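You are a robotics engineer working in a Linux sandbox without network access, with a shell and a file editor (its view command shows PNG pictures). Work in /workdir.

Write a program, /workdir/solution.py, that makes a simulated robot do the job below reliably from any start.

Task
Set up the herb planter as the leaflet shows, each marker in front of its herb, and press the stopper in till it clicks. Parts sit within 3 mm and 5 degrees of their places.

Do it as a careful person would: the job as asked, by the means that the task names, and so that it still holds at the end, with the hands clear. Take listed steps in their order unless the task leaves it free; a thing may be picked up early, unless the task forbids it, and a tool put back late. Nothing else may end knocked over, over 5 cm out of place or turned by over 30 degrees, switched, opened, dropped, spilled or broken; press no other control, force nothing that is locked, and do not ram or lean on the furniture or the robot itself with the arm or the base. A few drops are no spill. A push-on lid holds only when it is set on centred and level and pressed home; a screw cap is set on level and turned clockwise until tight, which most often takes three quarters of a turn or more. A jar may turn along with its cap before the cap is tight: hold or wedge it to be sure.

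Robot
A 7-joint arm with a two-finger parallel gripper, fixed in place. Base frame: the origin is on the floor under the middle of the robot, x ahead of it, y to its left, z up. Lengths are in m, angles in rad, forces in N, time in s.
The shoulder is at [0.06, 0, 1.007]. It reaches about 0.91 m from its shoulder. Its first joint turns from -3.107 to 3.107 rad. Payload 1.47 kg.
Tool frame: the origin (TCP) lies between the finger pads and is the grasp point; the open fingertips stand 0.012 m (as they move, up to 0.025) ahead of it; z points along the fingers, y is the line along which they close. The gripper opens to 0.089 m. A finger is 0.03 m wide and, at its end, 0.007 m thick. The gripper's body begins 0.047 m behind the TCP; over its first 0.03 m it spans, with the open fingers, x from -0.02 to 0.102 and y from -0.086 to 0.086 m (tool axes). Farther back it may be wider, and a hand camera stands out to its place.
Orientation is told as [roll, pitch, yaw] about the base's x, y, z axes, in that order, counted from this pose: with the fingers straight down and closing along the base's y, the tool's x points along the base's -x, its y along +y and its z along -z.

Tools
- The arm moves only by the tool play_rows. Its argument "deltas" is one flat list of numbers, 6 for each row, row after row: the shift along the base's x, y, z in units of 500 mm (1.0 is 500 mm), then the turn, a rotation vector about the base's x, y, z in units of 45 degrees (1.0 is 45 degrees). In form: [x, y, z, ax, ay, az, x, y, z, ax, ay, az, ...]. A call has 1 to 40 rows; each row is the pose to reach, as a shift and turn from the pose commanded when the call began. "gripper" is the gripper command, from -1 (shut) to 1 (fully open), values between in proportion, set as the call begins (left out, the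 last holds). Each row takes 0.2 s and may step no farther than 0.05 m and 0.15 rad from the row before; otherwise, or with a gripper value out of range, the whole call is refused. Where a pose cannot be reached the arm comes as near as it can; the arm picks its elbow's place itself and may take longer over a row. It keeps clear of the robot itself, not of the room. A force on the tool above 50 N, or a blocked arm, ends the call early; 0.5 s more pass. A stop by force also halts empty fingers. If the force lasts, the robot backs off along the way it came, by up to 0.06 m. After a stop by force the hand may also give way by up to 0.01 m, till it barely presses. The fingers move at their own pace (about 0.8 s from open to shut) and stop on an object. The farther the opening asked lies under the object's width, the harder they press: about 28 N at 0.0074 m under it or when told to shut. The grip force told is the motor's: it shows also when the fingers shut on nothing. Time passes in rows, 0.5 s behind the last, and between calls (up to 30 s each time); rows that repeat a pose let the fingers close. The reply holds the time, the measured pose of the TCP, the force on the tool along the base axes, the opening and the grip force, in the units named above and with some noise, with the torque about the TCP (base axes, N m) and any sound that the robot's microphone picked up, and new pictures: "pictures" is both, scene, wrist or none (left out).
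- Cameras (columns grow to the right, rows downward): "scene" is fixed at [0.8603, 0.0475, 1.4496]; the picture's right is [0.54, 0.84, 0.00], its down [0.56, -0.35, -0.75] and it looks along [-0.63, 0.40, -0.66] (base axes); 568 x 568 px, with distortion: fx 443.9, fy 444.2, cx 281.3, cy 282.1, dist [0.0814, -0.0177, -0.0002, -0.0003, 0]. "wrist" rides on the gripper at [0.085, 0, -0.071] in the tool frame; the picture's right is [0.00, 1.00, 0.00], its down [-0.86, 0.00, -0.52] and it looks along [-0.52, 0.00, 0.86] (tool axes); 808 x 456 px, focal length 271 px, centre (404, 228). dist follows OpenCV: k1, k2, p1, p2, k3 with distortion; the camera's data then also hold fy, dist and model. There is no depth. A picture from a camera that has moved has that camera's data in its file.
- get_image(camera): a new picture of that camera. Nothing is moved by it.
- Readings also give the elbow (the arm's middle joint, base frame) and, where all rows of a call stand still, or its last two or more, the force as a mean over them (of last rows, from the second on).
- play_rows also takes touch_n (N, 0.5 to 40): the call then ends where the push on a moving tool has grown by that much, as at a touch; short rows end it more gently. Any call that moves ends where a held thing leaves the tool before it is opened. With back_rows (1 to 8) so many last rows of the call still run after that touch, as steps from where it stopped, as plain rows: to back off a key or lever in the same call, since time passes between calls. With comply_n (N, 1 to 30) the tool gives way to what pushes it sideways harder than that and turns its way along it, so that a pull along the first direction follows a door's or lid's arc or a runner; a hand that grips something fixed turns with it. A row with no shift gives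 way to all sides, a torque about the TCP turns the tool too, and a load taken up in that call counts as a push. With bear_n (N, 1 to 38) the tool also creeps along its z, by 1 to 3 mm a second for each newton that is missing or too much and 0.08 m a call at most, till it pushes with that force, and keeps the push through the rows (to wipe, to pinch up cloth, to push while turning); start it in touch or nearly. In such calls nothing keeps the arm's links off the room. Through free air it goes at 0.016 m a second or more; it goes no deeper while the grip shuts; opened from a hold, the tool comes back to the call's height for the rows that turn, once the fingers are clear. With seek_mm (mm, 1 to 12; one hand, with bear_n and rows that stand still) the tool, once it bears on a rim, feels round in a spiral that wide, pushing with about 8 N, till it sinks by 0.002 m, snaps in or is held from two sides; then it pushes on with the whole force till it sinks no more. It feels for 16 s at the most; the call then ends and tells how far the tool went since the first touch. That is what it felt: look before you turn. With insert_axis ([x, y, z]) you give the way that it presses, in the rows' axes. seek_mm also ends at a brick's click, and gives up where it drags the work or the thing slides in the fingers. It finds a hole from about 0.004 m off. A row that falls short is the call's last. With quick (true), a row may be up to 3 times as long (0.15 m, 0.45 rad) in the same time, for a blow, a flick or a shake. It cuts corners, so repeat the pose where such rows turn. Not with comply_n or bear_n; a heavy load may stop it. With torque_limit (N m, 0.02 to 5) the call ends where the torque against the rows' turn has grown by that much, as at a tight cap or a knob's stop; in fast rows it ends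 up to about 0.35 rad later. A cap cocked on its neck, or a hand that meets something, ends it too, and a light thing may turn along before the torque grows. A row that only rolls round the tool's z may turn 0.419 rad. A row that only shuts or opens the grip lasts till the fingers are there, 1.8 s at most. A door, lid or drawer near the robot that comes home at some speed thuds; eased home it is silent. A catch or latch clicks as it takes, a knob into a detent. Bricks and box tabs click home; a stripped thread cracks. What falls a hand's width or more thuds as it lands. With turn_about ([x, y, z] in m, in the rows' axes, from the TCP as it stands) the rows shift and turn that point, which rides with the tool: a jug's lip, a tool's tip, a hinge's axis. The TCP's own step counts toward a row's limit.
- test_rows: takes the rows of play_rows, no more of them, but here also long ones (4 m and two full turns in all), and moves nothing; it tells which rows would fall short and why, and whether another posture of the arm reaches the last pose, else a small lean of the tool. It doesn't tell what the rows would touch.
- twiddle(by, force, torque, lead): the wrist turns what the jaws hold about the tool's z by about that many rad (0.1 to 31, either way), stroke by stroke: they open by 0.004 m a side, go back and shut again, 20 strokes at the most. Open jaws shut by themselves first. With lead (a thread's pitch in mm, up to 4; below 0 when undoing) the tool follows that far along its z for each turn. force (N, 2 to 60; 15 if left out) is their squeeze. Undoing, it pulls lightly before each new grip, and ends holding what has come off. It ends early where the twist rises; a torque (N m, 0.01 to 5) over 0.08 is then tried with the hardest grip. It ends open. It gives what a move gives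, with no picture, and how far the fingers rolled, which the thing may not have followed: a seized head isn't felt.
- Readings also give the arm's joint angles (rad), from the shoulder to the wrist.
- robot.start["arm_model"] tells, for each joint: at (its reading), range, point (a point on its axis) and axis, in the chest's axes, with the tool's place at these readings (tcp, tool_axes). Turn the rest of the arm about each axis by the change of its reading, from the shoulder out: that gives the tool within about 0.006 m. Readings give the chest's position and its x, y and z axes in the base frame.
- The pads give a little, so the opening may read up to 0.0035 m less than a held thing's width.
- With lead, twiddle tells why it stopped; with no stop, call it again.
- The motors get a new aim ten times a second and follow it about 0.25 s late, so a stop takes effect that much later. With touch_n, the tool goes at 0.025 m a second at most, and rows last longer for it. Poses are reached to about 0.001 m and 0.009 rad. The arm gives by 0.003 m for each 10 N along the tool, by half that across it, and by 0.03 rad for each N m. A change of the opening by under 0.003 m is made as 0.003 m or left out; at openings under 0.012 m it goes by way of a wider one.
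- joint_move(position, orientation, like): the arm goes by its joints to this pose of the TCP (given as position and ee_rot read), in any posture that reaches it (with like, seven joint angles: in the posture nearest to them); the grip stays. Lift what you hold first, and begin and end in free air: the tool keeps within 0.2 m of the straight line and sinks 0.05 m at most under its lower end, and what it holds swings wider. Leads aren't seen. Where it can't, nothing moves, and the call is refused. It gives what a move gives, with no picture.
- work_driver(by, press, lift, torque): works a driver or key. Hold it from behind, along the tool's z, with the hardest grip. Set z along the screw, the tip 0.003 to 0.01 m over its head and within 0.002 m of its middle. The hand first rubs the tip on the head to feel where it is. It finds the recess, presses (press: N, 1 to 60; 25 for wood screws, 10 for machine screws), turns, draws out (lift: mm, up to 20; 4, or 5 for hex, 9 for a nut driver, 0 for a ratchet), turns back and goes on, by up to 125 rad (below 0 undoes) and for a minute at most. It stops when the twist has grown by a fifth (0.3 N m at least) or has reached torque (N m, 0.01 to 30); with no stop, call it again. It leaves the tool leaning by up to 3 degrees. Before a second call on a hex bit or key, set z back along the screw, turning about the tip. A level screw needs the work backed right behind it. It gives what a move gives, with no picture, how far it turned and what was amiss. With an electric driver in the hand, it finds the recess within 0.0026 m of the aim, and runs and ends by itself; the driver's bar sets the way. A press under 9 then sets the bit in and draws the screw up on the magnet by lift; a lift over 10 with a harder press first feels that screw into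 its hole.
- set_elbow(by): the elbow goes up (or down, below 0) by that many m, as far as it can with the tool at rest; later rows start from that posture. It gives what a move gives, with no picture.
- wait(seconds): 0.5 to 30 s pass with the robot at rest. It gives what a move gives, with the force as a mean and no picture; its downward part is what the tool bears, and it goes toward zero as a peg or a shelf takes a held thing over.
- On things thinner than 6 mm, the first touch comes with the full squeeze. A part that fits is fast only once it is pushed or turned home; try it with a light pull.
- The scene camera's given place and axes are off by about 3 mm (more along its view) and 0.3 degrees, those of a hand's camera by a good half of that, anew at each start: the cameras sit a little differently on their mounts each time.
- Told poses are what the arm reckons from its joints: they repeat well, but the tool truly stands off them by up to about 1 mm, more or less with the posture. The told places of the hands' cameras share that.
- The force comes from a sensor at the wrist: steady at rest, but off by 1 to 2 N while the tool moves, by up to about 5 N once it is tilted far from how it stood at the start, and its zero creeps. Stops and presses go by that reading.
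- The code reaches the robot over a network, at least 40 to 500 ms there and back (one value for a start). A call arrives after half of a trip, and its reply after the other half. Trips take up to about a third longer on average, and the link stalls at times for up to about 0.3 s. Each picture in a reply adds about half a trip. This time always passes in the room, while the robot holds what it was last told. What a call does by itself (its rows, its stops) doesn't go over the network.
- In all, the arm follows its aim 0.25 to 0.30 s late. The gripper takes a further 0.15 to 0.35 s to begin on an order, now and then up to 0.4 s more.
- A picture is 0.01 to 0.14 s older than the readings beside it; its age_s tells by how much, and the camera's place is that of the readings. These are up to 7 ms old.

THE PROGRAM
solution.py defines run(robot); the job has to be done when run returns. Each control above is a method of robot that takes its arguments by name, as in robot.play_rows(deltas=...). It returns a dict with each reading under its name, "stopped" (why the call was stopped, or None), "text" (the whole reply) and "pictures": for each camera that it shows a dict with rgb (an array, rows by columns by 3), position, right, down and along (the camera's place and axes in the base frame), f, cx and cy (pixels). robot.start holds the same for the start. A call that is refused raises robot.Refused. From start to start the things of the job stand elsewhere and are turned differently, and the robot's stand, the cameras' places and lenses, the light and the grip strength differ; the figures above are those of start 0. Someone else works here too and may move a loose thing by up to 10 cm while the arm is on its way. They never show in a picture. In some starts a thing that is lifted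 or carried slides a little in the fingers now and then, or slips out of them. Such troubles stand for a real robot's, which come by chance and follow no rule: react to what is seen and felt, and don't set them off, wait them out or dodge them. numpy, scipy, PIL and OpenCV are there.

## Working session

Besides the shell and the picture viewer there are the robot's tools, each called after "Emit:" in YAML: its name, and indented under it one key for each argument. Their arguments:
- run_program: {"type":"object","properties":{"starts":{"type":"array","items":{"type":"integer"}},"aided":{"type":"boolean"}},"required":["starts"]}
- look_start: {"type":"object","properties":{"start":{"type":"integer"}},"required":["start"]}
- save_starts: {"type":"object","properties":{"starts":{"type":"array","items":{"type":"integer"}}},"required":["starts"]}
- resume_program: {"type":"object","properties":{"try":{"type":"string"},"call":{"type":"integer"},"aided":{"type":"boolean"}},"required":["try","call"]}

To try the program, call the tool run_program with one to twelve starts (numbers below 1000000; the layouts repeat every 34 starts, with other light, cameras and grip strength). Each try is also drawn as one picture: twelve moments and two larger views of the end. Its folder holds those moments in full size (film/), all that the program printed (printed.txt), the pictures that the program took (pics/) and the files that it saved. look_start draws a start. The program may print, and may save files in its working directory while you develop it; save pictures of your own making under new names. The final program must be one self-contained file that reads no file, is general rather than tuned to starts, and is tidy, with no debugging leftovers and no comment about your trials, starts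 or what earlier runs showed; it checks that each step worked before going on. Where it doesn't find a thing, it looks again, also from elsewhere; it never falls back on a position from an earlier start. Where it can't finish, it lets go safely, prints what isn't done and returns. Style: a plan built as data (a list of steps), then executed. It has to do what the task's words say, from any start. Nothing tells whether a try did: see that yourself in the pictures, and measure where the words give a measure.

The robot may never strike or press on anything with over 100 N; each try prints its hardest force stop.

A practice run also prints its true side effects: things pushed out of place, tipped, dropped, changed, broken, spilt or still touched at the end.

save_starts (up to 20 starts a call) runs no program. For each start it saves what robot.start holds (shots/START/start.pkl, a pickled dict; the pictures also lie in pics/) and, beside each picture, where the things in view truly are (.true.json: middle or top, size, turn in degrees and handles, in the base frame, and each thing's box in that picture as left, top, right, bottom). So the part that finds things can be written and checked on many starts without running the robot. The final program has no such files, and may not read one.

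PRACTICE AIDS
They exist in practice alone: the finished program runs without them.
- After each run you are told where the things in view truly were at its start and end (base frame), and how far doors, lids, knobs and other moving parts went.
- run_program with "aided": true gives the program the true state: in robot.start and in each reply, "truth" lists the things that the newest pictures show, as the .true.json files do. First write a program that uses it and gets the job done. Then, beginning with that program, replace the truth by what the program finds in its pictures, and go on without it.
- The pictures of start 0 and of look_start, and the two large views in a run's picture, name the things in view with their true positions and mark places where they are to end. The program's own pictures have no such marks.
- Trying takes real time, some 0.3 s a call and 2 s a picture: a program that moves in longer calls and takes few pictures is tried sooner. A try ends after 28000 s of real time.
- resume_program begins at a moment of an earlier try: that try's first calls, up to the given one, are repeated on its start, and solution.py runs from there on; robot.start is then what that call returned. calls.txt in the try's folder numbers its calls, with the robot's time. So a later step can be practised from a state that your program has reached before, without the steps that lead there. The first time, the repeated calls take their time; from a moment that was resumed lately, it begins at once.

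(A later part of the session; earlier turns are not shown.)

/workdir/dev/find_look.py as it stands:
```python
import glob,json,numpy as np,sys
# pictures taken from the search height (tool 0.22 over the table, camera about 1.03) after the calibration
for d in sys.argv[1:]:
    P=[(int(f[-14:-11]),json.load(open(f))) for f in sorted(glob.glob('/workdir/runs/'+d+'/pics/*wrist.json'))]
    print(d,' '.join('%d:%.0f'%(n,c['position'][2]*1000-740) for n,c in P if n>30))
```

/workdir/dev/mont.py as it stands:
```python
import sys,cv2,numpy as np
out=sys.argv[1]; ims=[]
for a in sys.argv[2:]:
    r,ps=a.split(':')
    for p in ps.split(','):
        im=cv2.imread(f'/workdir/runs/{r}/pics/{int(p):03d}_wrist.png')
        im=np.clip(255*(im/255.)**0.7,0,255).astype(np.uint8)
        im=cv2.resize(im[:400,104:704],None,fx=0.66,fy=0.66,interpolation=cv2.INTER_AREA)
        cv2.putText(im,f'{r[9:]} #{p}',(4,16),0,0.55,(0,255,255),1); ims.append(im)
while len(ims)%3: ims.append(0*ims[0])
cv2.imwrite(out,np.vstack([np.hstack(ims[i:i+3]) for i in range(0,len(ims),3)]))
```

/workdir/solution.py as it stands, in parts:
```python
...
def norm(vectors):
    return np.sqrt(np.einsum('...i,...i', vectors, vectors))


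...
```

View /tmp/a.png

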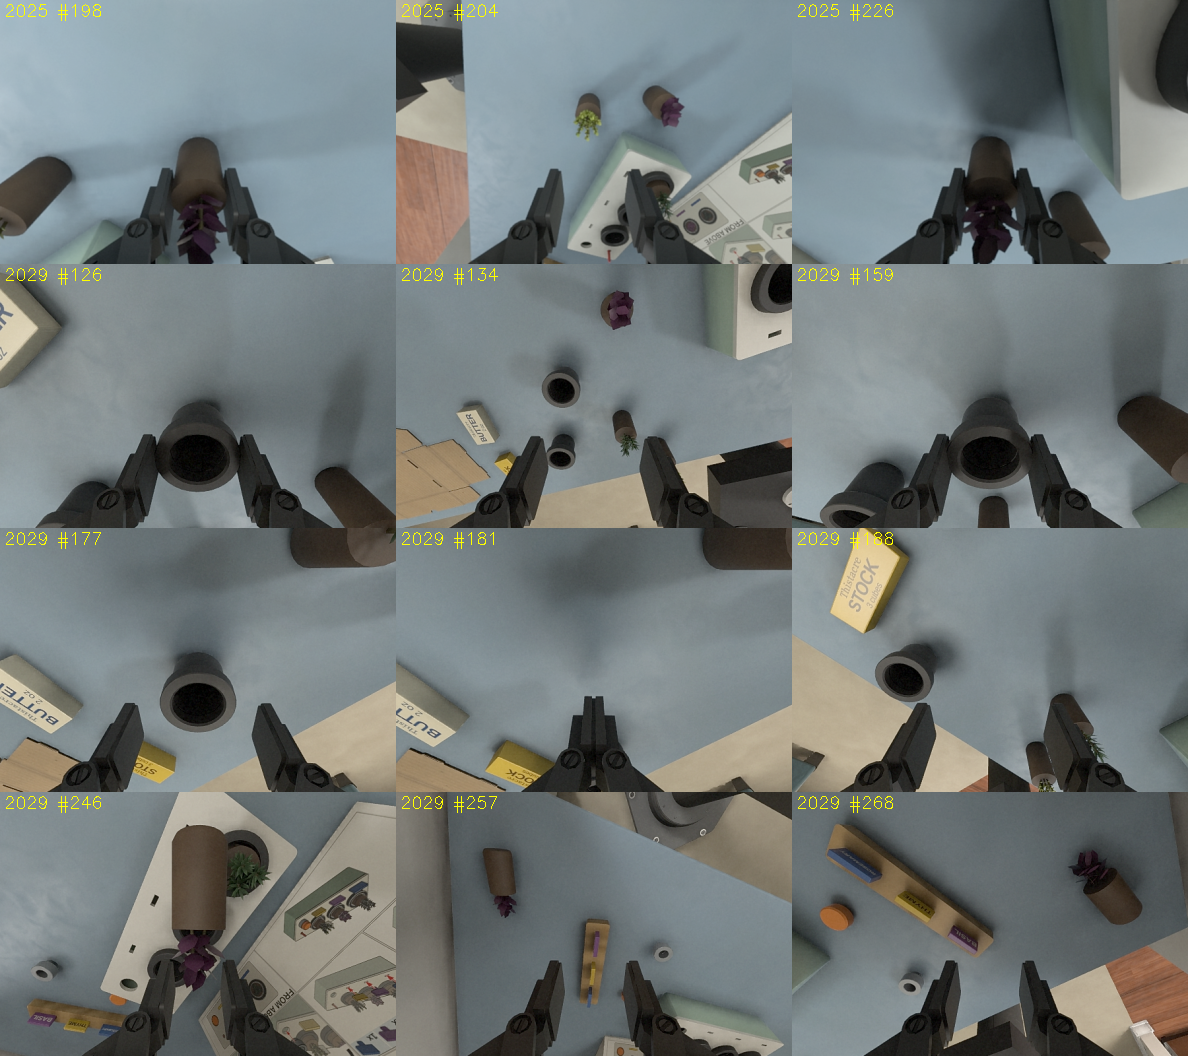

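Emit:
run_program:
  starts: [3024,3025,3026,3028,3029,3031,3032,3033,3035,3036,3038,3039]

```text
start 3024: the program ran to its end; ended at 699 s after 296 calls; force stops 0; side effects: none; picture: runs/034_start3024/film.png
truly, at the start (base frame, m): green herb planter middle [0.511, -0.021, 0.772], turned -88.0 degrees; water level float middle [0.332, -0.208, 0.784], turned -87.0 degrees; planter deck middle [0.37, -0.01, 0.757], turned -88.0 degrees; planting cup middle [0.4, 0.259, 0.766], turned 65.0 degrees; rosemary seedling middle [0.526, 0.183, 0.791], turned -51.0 degrees; rosemary marker middle [0.532, -0.259, 0.762], turned 9.0 degrees; planting cup middle [0.53, 0.294, 0.766], turned 8.0 degrees; purple basil seedling middle [0.391, 0.361, 0.791], turned -12.0 degrees; basil marker middle [0.401, -0.28, 0.762], turned 9.0 degrees; planting cup middle [0.644, 0.023, 0.766], turned -80.0 degrees; golden thyme seedling middle [0.614, 0.248, 0.791], turned 126.0 degrees; thyme marker middle [0.466, -0.27, 0.762], turned 9.0 degrees; filler neck middle [0.654, -0.123, 0.752], turned 71.0 degrees; filler stopper middle [0.543, -0.196, 0.749], turned -89.0 degrees; stock carton middle [0.39, 0.56, 0.751], turned 5.0 degrees; butter portion middle [0.52, 0.555, 0.751], turned -10.0 degrees
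truly, at the end (base frame, m): green herb planter middle [0.511, -0.021, 0.772], turned -88.0 degrees; water level float middle [0.544, -0.126, 0.789], turned -25.0 degrees; planter deck middle [0.511, -0.022, 0.815], turned -88.0 degrees; planting cup middle [0.52, 0.074, 0.797], turned 161.0 degrees; rosemary seedling middle [0.52, 0.074, 0.826], turned 112.0 degrees; rosemary marker middle [0.468, 0.072, 0.815], turned 93.0 degrees; planting cup middle [0.523, 0.004, 0.797], turned 24.0 degrees; purple basil seedling middle [0.521, 0.004, 0.826], turned 171.0 degrees; basil marker middle [0.47, 0.002, 0.815], turned 92.0 degrees; planting cup middle [0.525, -0.067, 0.797], turned -94.0 degrees; golden thyme seedling middle [0.524, -0.067, 0.826], turned 96.0 degrees; thyme marker middle [0.472, -0.069, 0.815], turned 92.0 degrees; filler neck middle [0.489, -0.129, 0.813], turned 26.0 degrees; filler stopper middle [0.489, -0.129, 0.83], turned -73.0 degrees; leaflet middle [0.856, 0.088, 0.873], turned -94.0 degrees; marker holder middle [0.466, -0.27, 0.749], turned -81.0 degrees
The herb planter is set up.

start 3025: the program ran to its end; ended at 829 s after 331 calls; force stops 0; side effects: none; picture: runs/034_start3025/film.png
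truly, at the start (base frame, m): green herb planter middle [0.451, 0.478, 0.772], turned -66.0 degrees; water level float middle [0.505, 0.252, 0.784], turned -36.0 degrees; planter deck middle [0.337, 0.335, 0.757], turned -42.0 degrees; planting cup middle [0.046, 0.667, 0.766], turned 46.0 degrees; rosemary seedling middle [0.192, 0.577, 0.791], turned -156.0 degrees; rosemary marker middle [0.652, 0.26, 0.762], turned 43.0 degrees; planting cup middle [0.101, 0.549, 0.766], turned 61.0 degrees; purple basil seedling middle [0.241, 0.675, 0.791], turned -164.0 degrees; basil marker middle [0.556, 0.17, 0.762], turned 43.0 degrees; planting cup middle [0.342, 0.698, 0.766], turned -174.0 degrees; golden thyme seedling middle [0.15, 0.711, 0.791], turned 70.0 degrees; thyme marker middle [0.604, 0.215, 0.762], turned 43.0 degrees; filler neck middle [0.694, 0.178, 0.752], turned -10.0 degrees; filler stopper middle [0.658, 0.414, 0.749], turned -15.0 degrees
truly, at the end (base frame, m): green herb planter middle [0.451, 0.478, 0.772], turned -66.0 degrees; water level float middle [0.522, 0.394, 0.789], turned -12.0 degrees; planter deck middle [0.451, 0.478, 0.815], turned -66.0 degrees; planting cup middle [0.451, 0.506, 0.797], turned 10.0 degrees; rosemary seedling middle [0.423, 0.57, 0.826], turned 123.0 degrees; rosemary marker middle [0.376, 0.548, 0.815], turned 114.0 degrees; planting cup middle [0.422, 0.57, 0.797], turned -80.0 degrees; purple basil seedling middle [0.452, 0.506, 0.826], turned -124.0 degrees; basil marker middle [0.404, 0.485, 0.815], turned -65.0 degrees; planting cup middle [0.481, 0.442, 0.797], turned -133.0 degrees; golden thyme seedling middle [0.481, 0.442, 0.826], turned 64.0 degrees; thyme marker middle [0.433, 0.421, 0.815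], turned 114.0 degrees; filler neck middle [0.473, 0.371, 0.813], turned -180.0 degrees; filler stopper middle [0.473, 0.371, 0.83], turned -78.0 degrees; marker holder middle [0.604, 0.215, 0.749], turned -47.0 degrees
Trouble: a move was stopped in row 7: the held thing left the tool
The herb planter is set up.

start 3026: the program ran to its end; ended at 949 s after 376 calls; force stops 0; side effects: none; picture: runs/034_start3026/film.png
truly, at the start (base frame, m): green herb planter middle [0.295, 0.528, 0.772], turned 5.0 degrees; water level float middle [0.57, 0.481, 0.784], turned -30.0 degrees; planter deck middle [0.288, 0.366, 0.757], turned 6.0 degrees; planting cup middle [-0.001, 0.341, 0.766], turned -147.0 degrees; rosemary seedling middle [-0.108, 0.591, 0.791], turned -26.0 degrees; rosemary marker middle [0.637, 0.545, 0.762], turned 93.0 degrees; planting cup middle [0.065, 0.741, 0.766], turned 93.0 degrees; purple basil seedling middle [0.04, 0.479, 0.791], turned -168.0 degrees; basil marker middle [0.644, 0.413, 0.762], turned 93.0 degrees; planting cup middle [0.083, 0.61, 0.766], turned -148.0 degrees; thyme marker middle [0.64, 0.479, 0.762], turned 93.0 degrees; filler neck middle [0.487, 0.539, 0.752], turned -158.0 degrees; filler stopper middle [0.479, 0.452, 0.749], turned -28.0 degrees; marker holder middle [0.64, 0.479, 0.749], turned 3.0 degrees
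truly, at the end (base frame, m): green herb planter middle [0.295, 0.528, 0.772], turned 5.0 degrees; water level float middle [0.397, 0.567, 0.789], turned 77.0 degrees; planter deck middle [0.295, 0.528, 0.815], turned 5.0 degrees; planting cup middle [0.339, 0.543, 0.797], turned 8.0 degrees; rosemary seedling middle [0.199, 0.532, 0.826], turned -37.0 degrees; rosemary marker middle [0.204, 0.48, 0.815], turned -175.0 degrees; planting cup middle [0.269, 0.538, 0.797], turned 36.0 degrees; purple basil seedling middle [0.269, 0.538, 0.826], turned 47.0 degrees; basil marker middle [0.274, 0.486, 0.815], turned -175.0 degrees; planting cup middle [0.2, 0.532, 0.797], turned -143.0 degrees; golden thyme seedling middle [0.338, 0.543, 0.826], turned -115.0 degrees; thyme marker middle [0.343, 0.492, 0.815], turned -175.0 degrees; filler neck middle [0.403, 0.514, 0.813], turned -170.0 degrees; filler stopper middle [0.403, 0.514, 0.83], turned 53.0 degrees; leaflet middle [0.411, 0.759, 0.873], turned 5.0 degrees
truly, parts that move: brown mailer right inner wall turns from 90 (shut) to 0 (open) degrees: 0 at the start, 0 to 0 on the way, 0 at the end
Trouble: the thyme marker needs another grip
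The herb planter is set up.

start 3028: the program ran to its end; ended at 835 s after 310 calls; force stops 0; side effects: none; picture: runs/034_start3028/film.png
truly, at the start (base frame, m): green herb planter middle [0.464, 0.469, 0.772], turned -60.0 degrees; water level float middle [0.51, 0.154, 0.784], turned -23.0 degrees; planter deck middle [0.336, 0.328, 0.757], turned -42.0 degrees; planting cup middle [0.291, 0.804, 0.766], turned -36.0 degrees; rosemary seedling middle [0.354, 0.643, 0.791], turned -114.0 degrees; rosemary marker middle [0.693, 0.22, 0.762], turned 45.0 degrees; planting cup middle [0.155, 0.569, 0.766], turned -141.0 degrees; purple basil seedling middle [0.148, 0.675, 0.791], turned 36.0 degrees; basil marker middle [0.599, 0.127, 0.762], turned 45.0 degrees; planting cup middle [0.279, 0.574, 0.766], turned 127.0 degrees; golden thyme seedling middle [0.063, 0.579, 0.791], turned -3.0 degrees; thyme marker middle [0.646, 0.173, 0.762], turned 45.0 degrees; filler neck middle [0.684, 0.112, 0.752], turned -144.0 degrees; filler stopper middle [0.497, 0.24, 0.749], turned 40.0 degrees; marker holder middle [0.646, 0.173, 0.749], turned -45.0 degrees
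truly, at the end (base frame, m): green herb planter middle [0.464, 0.469, 0.772], turned -60.0 degrees; water level float middle [0.543, 0.392, 0.789], turned 8.0 degrees; planter deck middle [0.465, 0.469, 0.815], turned -60.0 degrees; planting cup middle [0.462, 0.497, 0.797], turned -156.0 degrees; rosemary seedling middle [0.428, 0.559, 0.826], turned -65.0 degrees; rosemary marker middle [0.383, 0.532, 0.815], turned -60.0 degrees; planting cup middle [0.498, 0.437, 0.797], turned -21.0 degrees; purple basil seedling middle [0.463, 0.498, 0.826], turned -144.0 degrees; basil marker middle [0.418, 0.471, 0.815], turned 120.0 degrees; planting cup middle [0.427, 0.558, 0.797], turned -9.0 degrees; golden thyme seedling middle [0.498, 0.438, 0.826], turned -94.0 degrees; thyme marker middle [0.453, 0.411, 0.815], turned 120.0 degrees; filler neck middle [0.498, 0.365, 0.813], turned -113.0 degrees; filler stopper middle [0.498, 0.365, 0.83], turned 86.0 degrees; marker holder middle [0.646, 0.173, 0.749], turned -45.0 degrees
The herb planter is set up.

start 3029: the program ran to its end; ended at 772 s after 330 calls; force stops 0; side effects: none; picture: runs/034_start3029/film.png
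truly, at the start (base frame, m): green herb planter middle [0.474, -0.379, 0.772], turned -83.0 degrees; water level float middle [0.428, -0.553, 0.784], turned -122.0 degrees; planter deck middle [0.298, -0.343, 0.757], turned -92.0 degrees; planting cup middle [0.576, -0.191, 0.766], turned 93.0 degrees; rosemary seedling middle [0.511, -0.06, 0.791], turned 68.0 degrees; rosemary marker middle [0.462, -0.654, 0.762], turned -1.0 degrees; planting cup middle [0.691, -0.181, 0.766], turned 128.0 degrees; purple basil seedling middle [0.414, -0.143, 0.791], turned -134.0 degrees; basil marker middle [0.33, -0.652, 0.762], turned -1.0 degrees; planting cup middle [0.639, 0.021, 0.766], turned -20.0 degrees; golden thyme seedling middle [0.403, -0.056, 0.791], turned -147.0 degrees; thyme marker middle [0.396, -0.653, 0.762], turned -1.0 degrees; filler neck middle [0.359, -0.582, 0.752], turned -140.0 degrees; filler stopper middle [0.586, -0.604, 0.749], turned -75.0 degrees; butter portion middle [0.47, 0.155, 0.751], turned -10.0 degrees
truly, at the end (base frame, m): green herb planter middle [0.474, -0.379, 0.772], turned -83.0 degrees; water level float middle [0.517, -0.48, 0.789], turned -86.0 degrees; planter deck middle [0.474, -0.38, 0.815], turned -83.0 degrees; planting cup middle [0.484, -0.354, 0.797], turned 175.0 degrees; rosemary seedling middle [0.475, -0.284, 0.826], turned -88.0 degrees; rosemary marker middle [0.422, -0.291, 0.815], turned 97.0 degrees; planting cup middle [0.492, -0.423, 0.797], turned 149.0 degrees; purple basil seedling middle [0.483, -0.354, 0.826], turned -51.0 degrees; basil marker middle [0.432, -0.361, 0.815], turned 98.0 degrees; planting cup middle [0.475, -0.284, 0.797], turned 101.0 degrees; golden thyme seedling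 middle [0.493, -0.423, 0.826], turned 36.0 degrees; thyme marker middle [0.441, -0.43, 0.815], turned 97.0 degrees; filler neck middle [0.465, -0.488, 0.813], turned -102.0 degrees; filler stopper middle [0.465, -0.488, 0.83], turned -22.0 degrees; marker holder middle [0.396, -0.653, 0.749], turned -91.0 degrees
The herb planter is set up.

start 3031: the program ran to its end; ended at 721 s after 313 calls; force stops 0; side effects: none; picture: runs/034_start3031/film.png
truly, at the start (base frame, m): green herb planter middle [0.546, -0.029, 0.772], turned -103.0 degrees; water level float middle [0.413, -0.274, 0.784], turned -106.0 degrees; planter deck middle [0.346, -0.072, 0.757], turned -90.0 degrees; planting cup middle [0.332, 0.157, 0.766], turned -145.0 degrees; rosemary seedling middle [0.458, 0.354, 0.791], turned -69.0 degrees; rosemary marker middle [0.455, -0.341, 0.762], turned -1.0 degrees; planting cup middle [0.579, 0.194, 0.766], turned -60.0 degrees; purple basil seedling middle [0.467, 0.212, 0.791], turned -159.0 degrees; basil marker middle [0.323, -0.338, 0.762], turned -1.0 degrees; planting cup middle [0.741, 0.255, 0.766], turned -127.0 degrees; golden thyme seedling middle [0.365, 0.296, 0.791], turned -90.0 degrees; thyme marker middle [0.389, -0.34, 0.762], turned -1.0 degrees; filler neck middle [0.606, -0.251, 0.752], turned -13.0 degrees; filler stopper middle [0.486, -0.265, 0.749], turned -96.0 degrees
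truly, at the end (base frame, m): green herb planter middle [0.546, -0.029, 0.772], turned -103.0 degrees; water level float middle [0.551, -0.139, 0.789], turned -60.0 degrees; planter deck middle [0.547, -0.03, 0.815], turned -103.0 degrees; planting cup middle [0.581, 0.06, 0.797], turned -59.0 degrees; rosemary seedling middle [0.58, 0.061, 0.826], turned 70.0 degrees; rosemary marker middle [0.529, 0.073, 0.815], turned -103.0 degrees; planting cup middle [0.564, -0.008, 0.797], turned 116.0 degrees; purple basil seedling middle [0.564, -0.008, 0.826], turned 39.0 degrees; basil marker middle [0.514, 0.003, 0.815], turned 77.0 degrees; planting cup middle [0.548, -0.077, 0.797], turned -64.0 degrees; golden thyme seedling middle [0.548, -0.076, 0.826], turned 34.0 degrees; thyme marker middle [0.497, -0.065, 0.815], turned 77.0 degrees; filler neck middle [0.499, -0.127, 0.813], turned 5.0 degrees; filler stopper middle [0.499, -0.127, 0.83], turned -33.0 degrees; leaflet middle [0.853, -0.084, 0.873], turned -108.0 degrees; marker holder middle [0.389, -0.34, 0.749], turned -91.0 degrees
The herb planter is set up.

start 3032: the program ran to its end; ended at 743 s after 301 calls; force stops 0; side effects: none; picture: runs/034_start3032/film.png
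truly, at the start (base frame, m): green herb planter middle [0.428, 0.483, 0.772], turned -26.0 degrees; water level float middle [0.412, 0.245, 0.784], turned -75.0 degrees; planter deck middle [0.249, 0.336, 0.757], turned -37.0 degrees; planting cup middle [0.141, 0.496, 0.766], turned 133.0 degrees; rosemary seedling middle [0.183, 0.615, 0.791], turned -89.0 degrees; rosemary marker middle [0.539, 0.175, 0.762], turned 55.0 degrees; planting cup middle [-0.002, 0.59, 0.766], turned -126.0 degrees; purple basil seedling middle [0.055, 0.527, 0.791], turned 2.0 degrees; basil marker middle [0.463, 0.067, 0.762], turned 55.0 degrees; planting cup middle [0.254, 0.806, 0.766], turned -86.0 degrees; golden thyme seedling middle [0.258, 0.666, 0.791], turned 112.0 degrees; thyme marker middle [0.501, 0.121, 0.762], turned 55.0 degrees; filler neck middle [0.643, 0.39, 0.752], turned 42.0 degrees; filler stopper middle [0.533, 0.262, 0.749], turned -72.0 degrees
truly, at the end (base frame, m): green herb planter middle [0.428, 0.483, 0.772], turned -26.0 degrees; planter deck middle [0.429, 0.483, 0.815], turned -26.0 degrees; planting cup middle [0.476, 0.475, 0.797], turned 106.0 degrees; rosemary seedling middle [0.349, 0.536, 0.826], turned -130.0 degrees; rosemary marker middle [0.327, 0.489, 0.815], turned 155.0 degrees; planting cup middle [0.349, 0.536, 0.797], turned -137.0 degrees; purple basil seedling middle [0.412, 0.505, 0.826], turned 5.0 degrees; basil marker middle [0.39, 0.458, 0.815], turned 154.0 degrees; planting cup middle [0.412, 0.505, 0.797], turned -141.0 degrees; golden thyme seedling middle [0.475, 0.473, 0.826], turned -48.0 degrees; thyme marker middle [0.453, 0.428, 0.815], turned 154.0 degrees; filler neck middle [0.515, 0.415, 0.813],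 turned 1.0 degrees; filler stopper middle [0.515, 0.415, 0.83], turned 7.0 degrees; marker holder middle [0.501, 0.121, 0.749], turned -35.0 degrees; leaflet middle [0.625, 0.652, 0.873], turned -55.0 degrees
The herb planter is set up.

start 3033: the program ran to its end; ended at 695 s after 310 calls; force stops 0; side effects: none; picture: runs/034_start3033/film.png
truly, at the start (base frame, m): green herb planter middle [0.386, 0.406, 0.772], turned -43.0 degrees; water level float middle [0.495, 0.207, 0.784], turned -23.0 degrees; planter deck middle [0.285, 0.301, 0.757], turned -42.0 degrees; planting cup middle [0.104, 0.438, 0.766], turned -74.0 degrees; rosemary seedling middle [0.148, 0.552, 0.791], turned -52.0 degrees; rosemary marker middle [0.568, 0.199, 0.762], turned 52.0 degrees; planting cup middle [0.31, 0.613, 0.766], turned 48.0 degrees; purple basil seedling middle [0.107, 0.624, 0.791], turned 129.0 degrees; basil marker middle [0.486, 0.095, 0.762], turned 52.0 degrees; planting cup middle [0.491, 0.495, 0.766], turned 87.0 degrees; golden thyme seedling middle [0.231, 0.665, 0.791], turned 152.0 degrees; thyme marker middle [0.527, 0.147, 0.762], turned 52.0 degrees; filler neck middle [0.688, 0.139, 0.752], turned 135.0 degrees; filler stopper middle [0.657, 0.361, 0.749], turned -7.0 degrees; marker holder middle [0.527, 0.147, 0.749], turned -38.0 degrees
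truly, at the end (base frame, m): green herb planter middle [0.386, 0.406, 0.772], turned -43.0 degrees; water level float middle [0.484, 0.355, 0.789], turned 24.0 degrees; planter deck middle [0.387, 0.406, 0.815], turned -43.0 degrees; planting cup middle [0.326, 0.479, 0.797], turned -117.0 degrees; rosemary seedling middle [0.326, 0.48, 0.826], turned 99.0 degrees; rosemary marker middle [0.291, 0.442, 0.815], turned 137.0 degrees; planting cup middle [0.427, 0.384, 0.797], turned 20.0 degrees; purple basil seedling middle [0.376, 0.432, 0.826], turned 114.0 degrees; basil marker middle [0.342, 0.394, 0.815], turned 137.0 degrees; planting cup middle [0.377, 0.432, 0.797], turned -106.0 degrees; golden thyme seedling middle [0.428, 0.384, 0.826], turned 76.0 degrees; thyme marker middle [0.393, 0.346, 0.815], turned 137.0 degrees; filler neck middle [0.449, 0.316, 0.813], turned -163.0 degrees; filler stopper middle [0.449, 0.316, 0.83], turned 175.0 degrees; marker holder middle [0.527, 0.147, 0.749], turned -38.0 degrees
truly, parts that move: brown mailer right inner wall turns from 90 (shut) to 0 (open) degrees: 0 at the start, 0 to 0 on the way, 0 at the end
The herb planter is set up.

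start 3035: the program ran to its end; ended at 1092 s after 391 calls; force stops 0; side effects: none; picture: runs/034_start3035/film.png
truly, at the start (base frame, m): green herb planter middle [0.435, 0.497, 0.772], turned -27.0 degrees; water level float middle [0.452, 0.305, 0.784], turned -39.0 degrees; planter deck middle [0.283, 0.385, 0.757], turned -38.0 degrees; planting cup middle [0.302, 0.676, 0.766], turned 15.0 degrees; rosemary seedling middle [0.134, 0.654, 0.791], turned -151.0 degrees; rosemary marker middle [0.616, 0.257, 0.762], turned 41.0 degrees; planting cup middle [0.02, 0.681, 0.766], turned 160.0 degrees; purple basil seedling middle [0.094, 0.596, 0.791], turned -161.0 degrees; basil marker middle [0.517, 0.169, 0.762], turned 41.0 degrees; planting cup middle [0.193, 0.756, 0.766], turned 43.0 degrees; golden thyme seedling middle [0.172, 0.574, 0.791], turned 126.0 degrees; thyme marker middle [0.567, 0.213, 0.762], turned 41.0 degrees; filler neck middle [0.625, 0.174, 0.752], turned -112.0 degrees; filler stopper middle [0.511, 0.3, 0.749], turned -46.0 degrees; marker holder middle [0.567, 0.213, 0.749], turned -49.0 degrees
truly, at the end (base frame, m): green herb planter middle [0.436, 0.497, 0.772], turned -27.0 degrees; water level float middle [0.544, 0.475, 0.789], turned 9.0 degrees; planter deck middle [0.437, 0.497, 0.815], turned -27.0 degrees; planting cup middle [0.482, 0.487, 0.797], turned 62.0 degrees; rosemary seedling middle [0.356, 0.553, 0.826], turned -45.0 degrees; rosemary marker middle [0.333, 0.505, 0.815], turned 154.0 degrees; planting cup middle [0.419, 0.52, 0.797], turned 57.0 degrees; purple basil seedling middle [0.42, 0.52, 0.826], turned -158.0 degrees; basil marker middle [0.396, 0.473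, 0.815], turned 154.0 degrees; planting cup middle [0.357, 0.552, 0.797], turned 72.0 degrees; golden thyme seedling middle [0.482, 0.487, 0.826], turned 67.0 degrees; thyme marker middle [0.458, 0.441, 0.815], turned 153.0 degrees; filler neck middle [0.521, 0.427, 0.813], turned -48.0 degrees; filler stopper middle [0.521, 0.427, 0.83], turned 16.0 degrees; marker holder middle [0.566, 0.213, 0.749], turned -49.0 degrees
Trouble: the fingers missed the thyme cup
Trouble: the rosemary seedling has slipped
Trouble: a move was stopped in row 8: the held thing left the tool
The herb planter is set up.

start 3036: the program ran to its end; ended at 744 s after 305 calls; force stops 0; side effects: none; picture: runs/034_start3036/film.png
truly, at the start (base frame, m): green herb planter middle [0.573, -0.058, 0.772], turned -80.0 degrees; water level float middle [0.385, -0.213, 0.784], turned -61.0 degrees; planter deck middle [0.385, -0.029, 0.757], turned -102.0 degrees; planting cup middle [0.423, 0.296, 0.766], turned 150.0 degrees; rosemary seedling middle [0.395, 0.22, 0.791], turned 167.0 degrees; rosemary marker middle [0.601, -0.374, 0.762], turned -1.0 degrees; planting cup middle [0.658, 0.158, 0.766], turned 73.0 degrees; purple basil seedling middle [0.591, 0.287, 0.791], turned 117.0 degrees; basil marker middle [0.469, -0.372, 0.762], turned -1.0 degrees; planting cup middle [0.512, 0.359, 0.766], turned 172.0 degrees; golden thyme seedling middle [0.489, 0.22, 0.791], turned 94.0 degrees; thyme marker middle [0.535, -0.373, 0.762], turned -1.0 degrees; filler neck middle [0.699, -0.167, 0.752], turned -178.0 degrees; filler stopper middle [0.683, -0.255, 0.749], turned -70.0 degrees; leaflet middle [0.858, 0.003, 0.873], turned -84.0 degrees
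truly, at the end (base frame, m): green herb planter middle [0.573, -0.058, 0.772], turned -80.0 degrees; water level float middle [0.621, -0.157, 0.789], turned -9.0 degrees; planter deck middle [0.573, -0.059, 0.815], turned -79.0 degrees; planting cup middle [0.566, 0.037, 0.797], turned 102.0 degrees; rosemary seedling middle [0.566, 0.037, 0.826], turned -47.0 degrees; rosemary marker middle [0.516, 0.028, 0.815], turned 100.0 degrees; planting cup middle [0.58, -0.032, 0.797], turned -82.0 degrees; purple basil seedling middle [0.58, -0.032, 0.826], turned -18.0 degrees; basil marker middle [0.529, -0.042, 0.815], turned 101.0 degrees; planting cup middle [0.593, -0.1, 0.797], turned -37.0 degrees; golden thyme seedling middle [0.593, -0.101, 0.826], turned 75.0 degrees; thyme marker middle [0.542, -0.11, 0.815], turned 101.0 degrees; filler neck middle [0.569, -0.168, 0.813], turned 131.0 degrees; filler stopper middle [0.569, -0.168, 0.83], turned -15.0 degrees; marker holder middle [0.535, -0.373, 0.749], turned -91.0 degrees
truly, parts that move: brown mailer right inner wall turns from 90 (shut) to 0 (open) degrees: 0 at the start, 0 to 0 on the way, 0 at the end
The herb planter is set up.

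start 3038: the program ran to its end; ended at 802 s after 310 calls; force stops 0; side effects: none; picture: runs/034_start3038/film.png
truly, at the start (base frame, m): green herb planter middle [0.452, 0.482, 0.772], turned -43.0 degrees; water level float middle [0.489, 0.23, 0.784], turned -75.0 degrees; planter deck middle [0.345, 0.38, 0.757], turned 135.0 degrees; planting cup middle [0.164, 0.58, 0.766], turned 143.0 degrees; rosemary seedling middle [0.058, 0.566, 0.791], turned -109.0 degrees; rosemary marker middle [0.765, 0.34, 0.762], turned 62.0 degrees; planting cup middle [0.197, 0.696, 0.766], turned -93.0 degrees; purple basil seedling middle [0.259, 0.549, 0.791], turned -19.0 degrees; basil marker middle [0.703, 0.223, 0.762], turned 62.0 degrees; planting cup middle [0.452, 0.683, 0.766], turned 128.0 degrees; golden thyme seedling middle [0.287, 0.658, 0.791], turned 95.0 degrees; thyme marker middle [0.734, 0.281, 0.762], turned 62.0 degrees; filler neck middle [0.522, 0.159, 0.752], turned -14.0 degrees; filler stopper middle [0.62, 0.384, 0.749], turned -171.0 degrees
truly, at the end (base frame, m): green herb planter middle [0.452, 0.482, 0.772], turned -43.0 degrees; water level float middle [0.55, 0.431, 0.789], turned -30.0 degrees; planter deck middle [0.452, 0.482, 0.815], turned -43.0 degrees; planting cup middle [0.39, 0.556, 0.797], turned 65.0 degrees; rosemary seedling middle [0.39, 0.556, 0.826], turned -167.0 degrees; rosemary marker middle [0.356, 0.517, 0.815], turned -42.0 degrees; planting cup middle [0.493, 0.46, 0.797], turned -85.0 degrees; purple basil seedling middle [0.442, 0.508, 0.826], turned -165.0 degrees; basil marker middle [0.406, 0.471, 0.815], turned 138.0 degrees; planting cup middle [0.442, 0.508,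 0.797], turned 67.0 degrees; golden thyme seedling middle [0.494, 0.461, 0.826], turned 96.0 degrees; thyme marker middle [0.458, 0.422, 0.815], turned 138.0 degrees; filler neck middle [0.514, 0.393, 0.813], turned 32.0 degrees; filler stopper middle [0.514, 0.393, 0.83], turned -139.0 degrees; marker holder middle [0.734, 0.281, 0.749], turned -28.0 degrees
The herb planter is set up.

start 3039: the program ran to its end; ended at 732 s after 307 calls; force stops 0; side effects: none; picture: runs/034_start3039/film.png
truly, at the start (base frame, m): green herb planter middle [0.595, 0.113, 0.772], turned -97.0 degrees; water level float middle [0.447, -0.069, 0.784], turned -129.0 degrees; planter deck middle [0.425, 0.11, 0.757], turned -97.0 degrees; planting cup middle [0.412, 0.5, 0.766], turned 119.0 degrees; rosemary seedling middle [0.419, 0.338, 0.791], turned 140.0 degrees; rosemary marker middle [0.523, -0.166, 0.762], turned 0.0 degrees; planting cup middle [0.71, 0.483, 0.766], turned 105.0 degrees; purple basil seedling middle [0.603, 0.33, 0.791], turned -100.0 degrees; basil marker middle [0.391, -0.166, 0.762], turned 0.0 degrees; planting cup middle [0.5, 0.303, 0.766], turned 18.0 degrees; golden thyme seedling middle [0.515, 0.43, 0.791], turned -158.0 degrees; thyme marker middle [0.457, -0.166, 0.762], turned 0.0 degrees; filler neck middle [0.626, -0.3, 0.752], turned -5.0 degrees; filler stopper middle [0.53, -0.107, 0.749], turned 35.0 degrees; marker holder middle [0.457, -0.166, 0.749], turned -90.0 degrees
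truly, at the end (base frame, m): green herb planter middle [0.595, 0.113, 0.772], turned -97.0 degrees; water level float middle [0.612, 0.004, 0.789], turned -105.0 degrees; planter deck middle [0.595, 0.113, 0.815], turned -97.0 degrees; planting cup middle [0.61, 0.136, 0.797], turned -129.0 degrees; rosemary seedling middle [0.62, 0.206, 0.826], turned -79.0 degrees; rosemary marker middle [0.568, 0.212, 0.815], turned -97.0 degrees; planting cup middle [0.601, 0.066, 0.797], turned 143.0 degrees; purple basil seedling middle [0.611, 0.136, 0.826], turned 56.0 degrees; basil marker middle [0.559, 0.143, 0.815], turned 83.0 degrees; planting cup middle [0.62, 0.206, 0.797], turned 132.0 degrees; golden thyme seedling middle [0.602, 0.067, 0.826], turned 167.0 degrees; thyme marker middle [0.55, 0.073, 0.815], turned 83.0 degrees; filler neck middle [0.559, 0.01, 0.813], turned 33.0 degrees; filler stopper middle [0.559, 0.01, 0.83], turned 43.0 degrees; marker holder middle [0.457, -0.166, 0.749], turned -90.0 degrees; leaflet middle [0.881, 0.017, 0.873], turned -103.0 degrees
The herb planter is set up.
```

```bash
cd /workdir; cat > dev/meas34.py <<'E'
import numpy as np
D={
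3024:[(511,-21,-88),(544,-126),(511,-22,-88),(520,74),(523,4),(525,-67),(520,74),(521,4),(524,-67),(468,72,93),(470,2,92),(472,-69,92),(489,-129),(489,-129)],
3025:[(451,478,-66),(522,394),(451,478,-66),(422,570),(451,506),(481,442),(423,570),(452,506),(481,442),(376,548,114),(404,485,-65),(433,421,114),(473,371),(473,371)],
3026:[(295,528,5),(397,567),(295,528,5),(200,532),(269,538),(339,543),(199,532),(269,538),(338,543),(204,480,-175),(274,486,-175),(343,492,-175),(403,514),(403,514)],
3028:[(464,469,-60),(543,392),(465,469,-60),(427,558),(462,497),(498,437),(428,559),(463,498),(498,438),(383,532,-60),(418,471,120),(453,411,120),(498,365),(498,365)],
3029:[(474,-379,-83),(517,-480),(474,-380,-83),(475,-284),(484,-354),(492,-423),(475,-284),(483,-354),(493,-423),(422,-291,97),(432,-361,98),(441,-430,97),(465,-488),(465,-488)],
3031:[(546,-29,-103),(551,-139),(547,-30,-103),(581,60),(564,-8),(548,-77),(580,61),(564,-8),(548,-76),(529,73,-103),(514,3,77),(497,-65,77),(499,-127),(499,-127)],
3032:[(428,483,-26),None,(429,483,-26),(349,536),(412,505),(476,475),(349,536),(412,505),(475,473),(327,489,155),(390,458,154),(453,428,154),(515,415),(515,415)],
3033:[(386,406,-43),(484,355),(387,406,-43),(326,479),(377,432),(427,384),(326,480),(376,432),(428,384),(291,442,137),(342,394,137),(393,346,137),(449,316),(449,316)],
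3035:[(436,497,-27),(544,475),(437,497,-27),(357,552),(419,520),(482,487),(356,553),(420,520),(482,487),(333,505,154),(396,473,154),(458,441,153),(521,427),(521,427)],
3036:[(573,-58,-80),(621,-157),(573,-59,-79),(566,37),(580,-32),(593,-100),(566,37),(580,-32),(593,-101),(516,28,100),(529,-42,101),(542,-110,101),(569,-168),(569,-168)],
3038:[(452,482,-43),(550,431),(452,482,-43),(390,556),(442,508),(493,460),(390,556),(442,508),(494,461),(356,517,-42),(406,471,138),(458,422,138),(514,393),(514,393)],
3039:[(595,113,-97),(612,4),(595,113,-97),(620,206),(610,136),(601,66),(620,206),(611,136),(602,67),(568,212,-97),(559,143,83),(550,73,83),(559,10),(559,10)]}
H=[(-95,12),(-25,12),(45,12)]
S=[(106,30),(0,0),*H,*H,*[(x,-40) for x,_ in H],(106,-24),(106,-24)]
for k,(p,*parts) in D.items():
    a=np.radians(p[2]); R=np.array([[np.cos(a),-np.sin(a)],[np.sin(a),np.cos(a)]])
    e=[np.linalg.norm(R.T@(np.array(q[:2])-p[:2])-s) if q else np.nan for q,s in zip(parts,S)]
    t=[abs((q[2]-p[2]+90)%180-90) for q in parts if q and len(q)==3]
    print(k,'max %.1f mm, %d deg'%(np.nanmax(e),max(t)))
E
dev/py dev/meas34.py; dev/py dev/find_look.py 034_start3035 034_start3026 034_start3025; for r in 033_start2031 034_start3032; do ls runs/$r/pics | grep png | tail -6 | tr '\n' ' '; done; cmp solution.py runs/034_start3039/solution.py && cmp solution.py runs/032_start1000/solution.py && echo same
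```

```text
3024 max 2.1 mm, 1 deg
3025 max 1.4 mm, 1 deg
3026 max 1.2 mm, 0 deg
3028 max 2.3 mm, 0 deg
3029 max 2.1 mm, 1 deg
3031 max 2.1 mm, 0 deg
3032 max 2.5 mm, 1 deg
3033 max 1.9 mm, 0 deg
3035 max 2.3 mm, 1 deg
3036 max 2.4 mm, 1 deg
3038 max 1.3 mm, 1 deg
3039 max 1.5 mm, 0 deg
034_start3035 31:262 36:212 39:196 45:159 49:260 52:277 54:183 60:212 64:212 68:142 73:112 77:261 80:228 82:202 84:202 86:202 89:202 94:214 98:231 102:178 106:159 110:275 112:234 118:234 124:214 128:163 132:143 136:259 138:218 143:217 147:214 151:162 155:143 162:224 167:231 170:178 174:159 178:276 180:234 186:234 189:209 194:137 197:254 199:225 204:227 214:290 216:290 218:291 220:220 223:220 226:219 231:254 234:186 238:144 244:184 246:152 252:175 257:210 262:137 265:254 267:225 272:247 275:240 278:210 282:138 285:254 288:224 293:247 295:241 298:218 302:154 306:127 313:290 316:291 319:290 321:238 323:237 325:238 329:210 332:160 336:130 339:229 341:191 345:212 350:218 353:154 357:126 360:238 362:197 367:221 372:208 375:144 379:117 382:229 384:188 390:212 394:209 397:130 401:108 404:224 406:183 412:211 415:202 418:116 422:96 425:213 427:186 432:236 435:240 437:260 439:261 441:240 443:241
034_start3026 31:261 36:231 39:215 45:178 49:277 51:295 54:199 60:232 65:212 68:142 73:111 77:260 80:229 82:203 84:202 90:213 95:205 99:152 103:132 107:250 109:208 115:208 121:225 125:170 129:151 133:268 135:226 140:227 145:197 149:144 153:126 158:242 160:200 166:201 170:209 175:137 178:255 180:224 186:246 188:241 192:209 196:137 201:253 203:225 208:247 210:241 214:209 218:138 222:255 224:224 229:246 231:241 235:246 238:181 242:159 247:273 249:230 251:231 255:272 261:227 264:162 268:135 272:248 274:206 279:230 283:241 286:177 290:152 293:265 295:221 300:221 304:221 308:220 312:221 316:221 320:222 324:221 329:221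 333:221 337:220 341:221 346:262 349:168 358:164 362:100 366:76 369:190 371:148 375:198 379:209 382:130 386:108 389:224 391:183 396:212 399:202 403:116 407:96 410:213 412:186 414:186 419:217 421:261 424:260
034_start3025 31:260 35:212 39:197 44:159 49:261 51:276 54:180 61:213 65:223 69:152 73:121 78:268 80:239 83:216 89:222 94:205 98:152 102:133 108:250 110:208 116:208 120:205 124:151 128:133 132:250 135:208 140:208 144:232 147:178 152:159 155:276 157:234 163:234 168:210 172:137 176:253 178:224 183:247 186:240 189:220 194:146 197:264 199:233 205:256 207:241 211:220 215:146 218:263 221:233 226:256 228:240 232:242 235:177 239:153 243:266 245:226 250:268 254:219 258:154 262:126 266:239 269:201 273:252 276:209 279:143 284:118 287:230 289:195 294:245 298:210 301:130 305:108 312:291 315:290 317:290 319:226 322:226 324:225 328:210 331:130 335:107 339:224 341:182 347:211 350:220 353:135 357:114 361:231 363:208 368:222 370:260 372:260 374:240 377:240 379:241
339_wrist.png 345_wrist.png 347_wrist.png 349_wrist.png 352_wrist.png 354_wrist.png 335_wrist.png 337_wrist.png 339_wrist.png 341_wrist.png 343_wrist.png 345_wrist.png same
```

```bash
cd /workdir; dev/py dev/mont.py /tmp/a.png 034_start3026:286,290,293,295,300,312,341,346,349,366,369,371; dev/py dev/mont.py /tmp/b.png 034_start3035:155,162,194,197,204,214,306,313,336 034_start3025:305,312 033_start2031:347,352 034_start3032:337,341
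```

```text
(no output)
```

View /tmp/a.png

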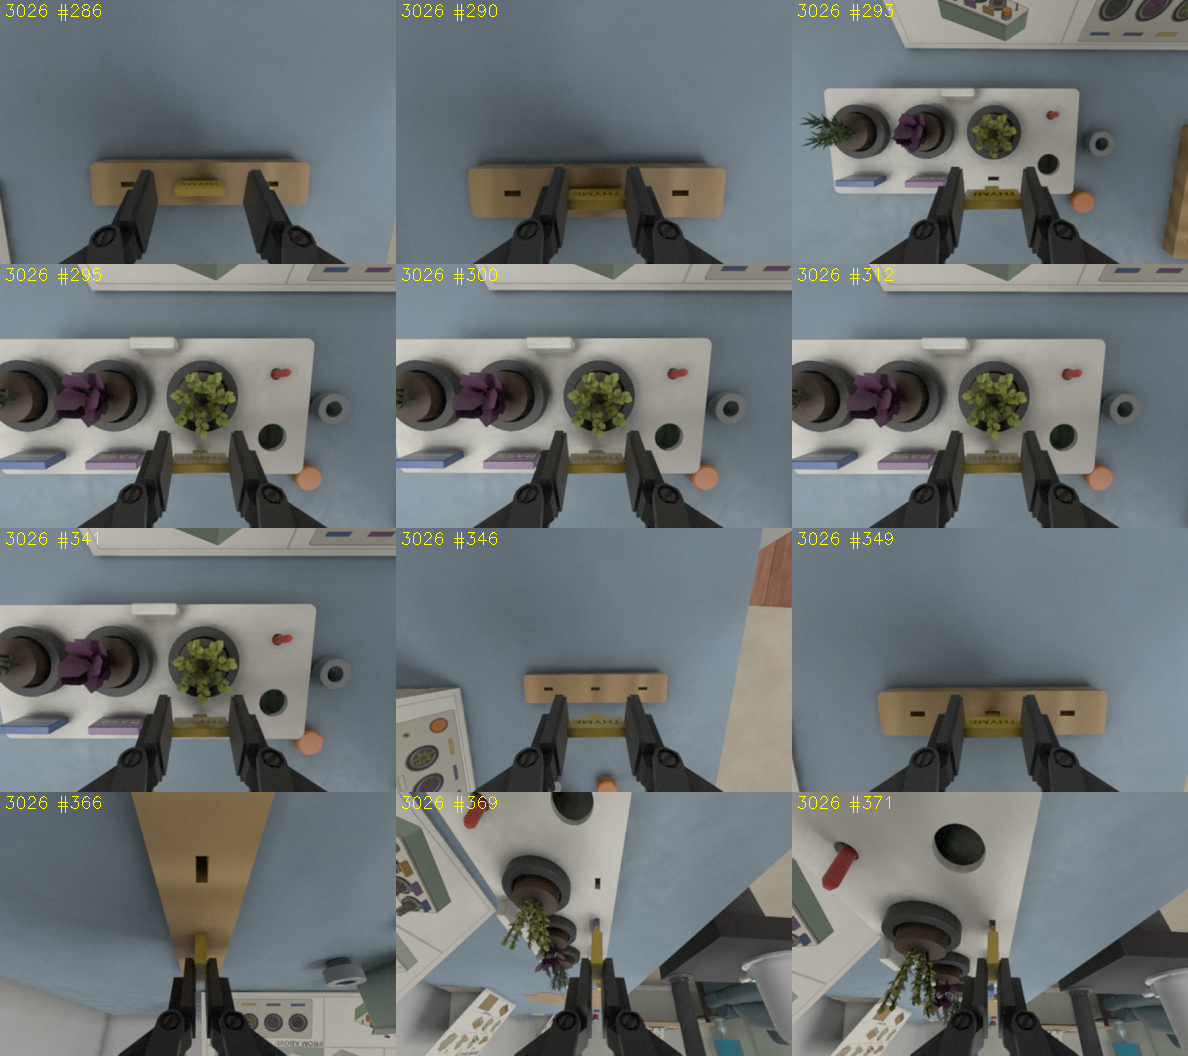

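View /tmp/b.png

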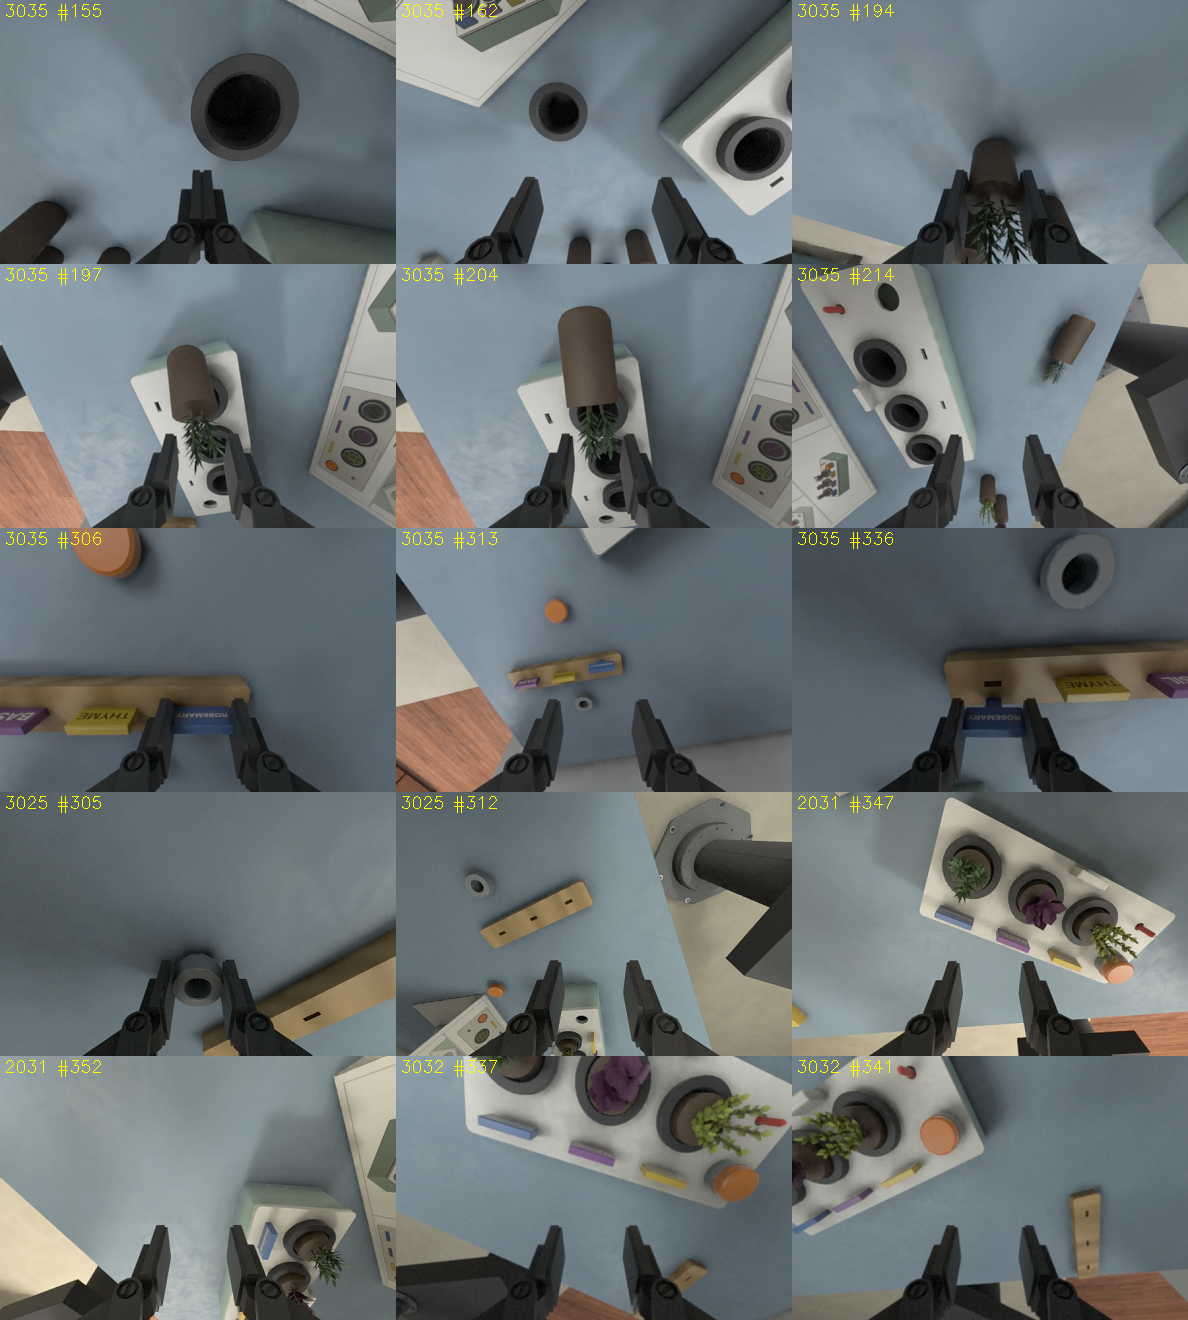

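```bash
cd /workdir; wc -l solution.py; grep -n "open(\|pickle\|truth\|print(\|^import\|^from" solution.py; grep -n -i "debug\|trial\|TODO\|start [0-9]" solution.py; awk 'length>120' solution.py | wc -l; cat runs/03[234]_*/printed.txt | sort | uniq -c
```

```text
1872 solution.py
8:from contextlib import suppress
9:from dataclasses import dataclass, field, replace
10:from functools import cached_property, lru_cache, partial, reduce
11:from itertools import chain, compress, product
12:from operator import itemgetter
14:import cv2
15:import numpy as np
16:from scipy.interpolate import BPoly
17:from scipy.spatial.transform import Rotation
428:    def open(self):
1841:                print(f'{type(trouble).__name__}: {trouble}')
1866:        print('Gave up:', trouble)
1870:        print('The hand could not withdraw:', trouble)
1872:    print('Not done: ' + ', '.join(missing) if missing else 'The herb planter is set up.')
0
     34 The herb planter is set up.
      2 Trouble: a move was stopped in row 7: the held thing left the tool
      3 Trouble: a move was stopped in row 8: the held thing left the tool
      1 Trouble: the basil seedling has slipped
      3 Trouble: the fingers missed the thyme cup
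      1 Trouble: the rosemary seedling has slipped
      1 Trouble: the thyme marker needs another grip
```

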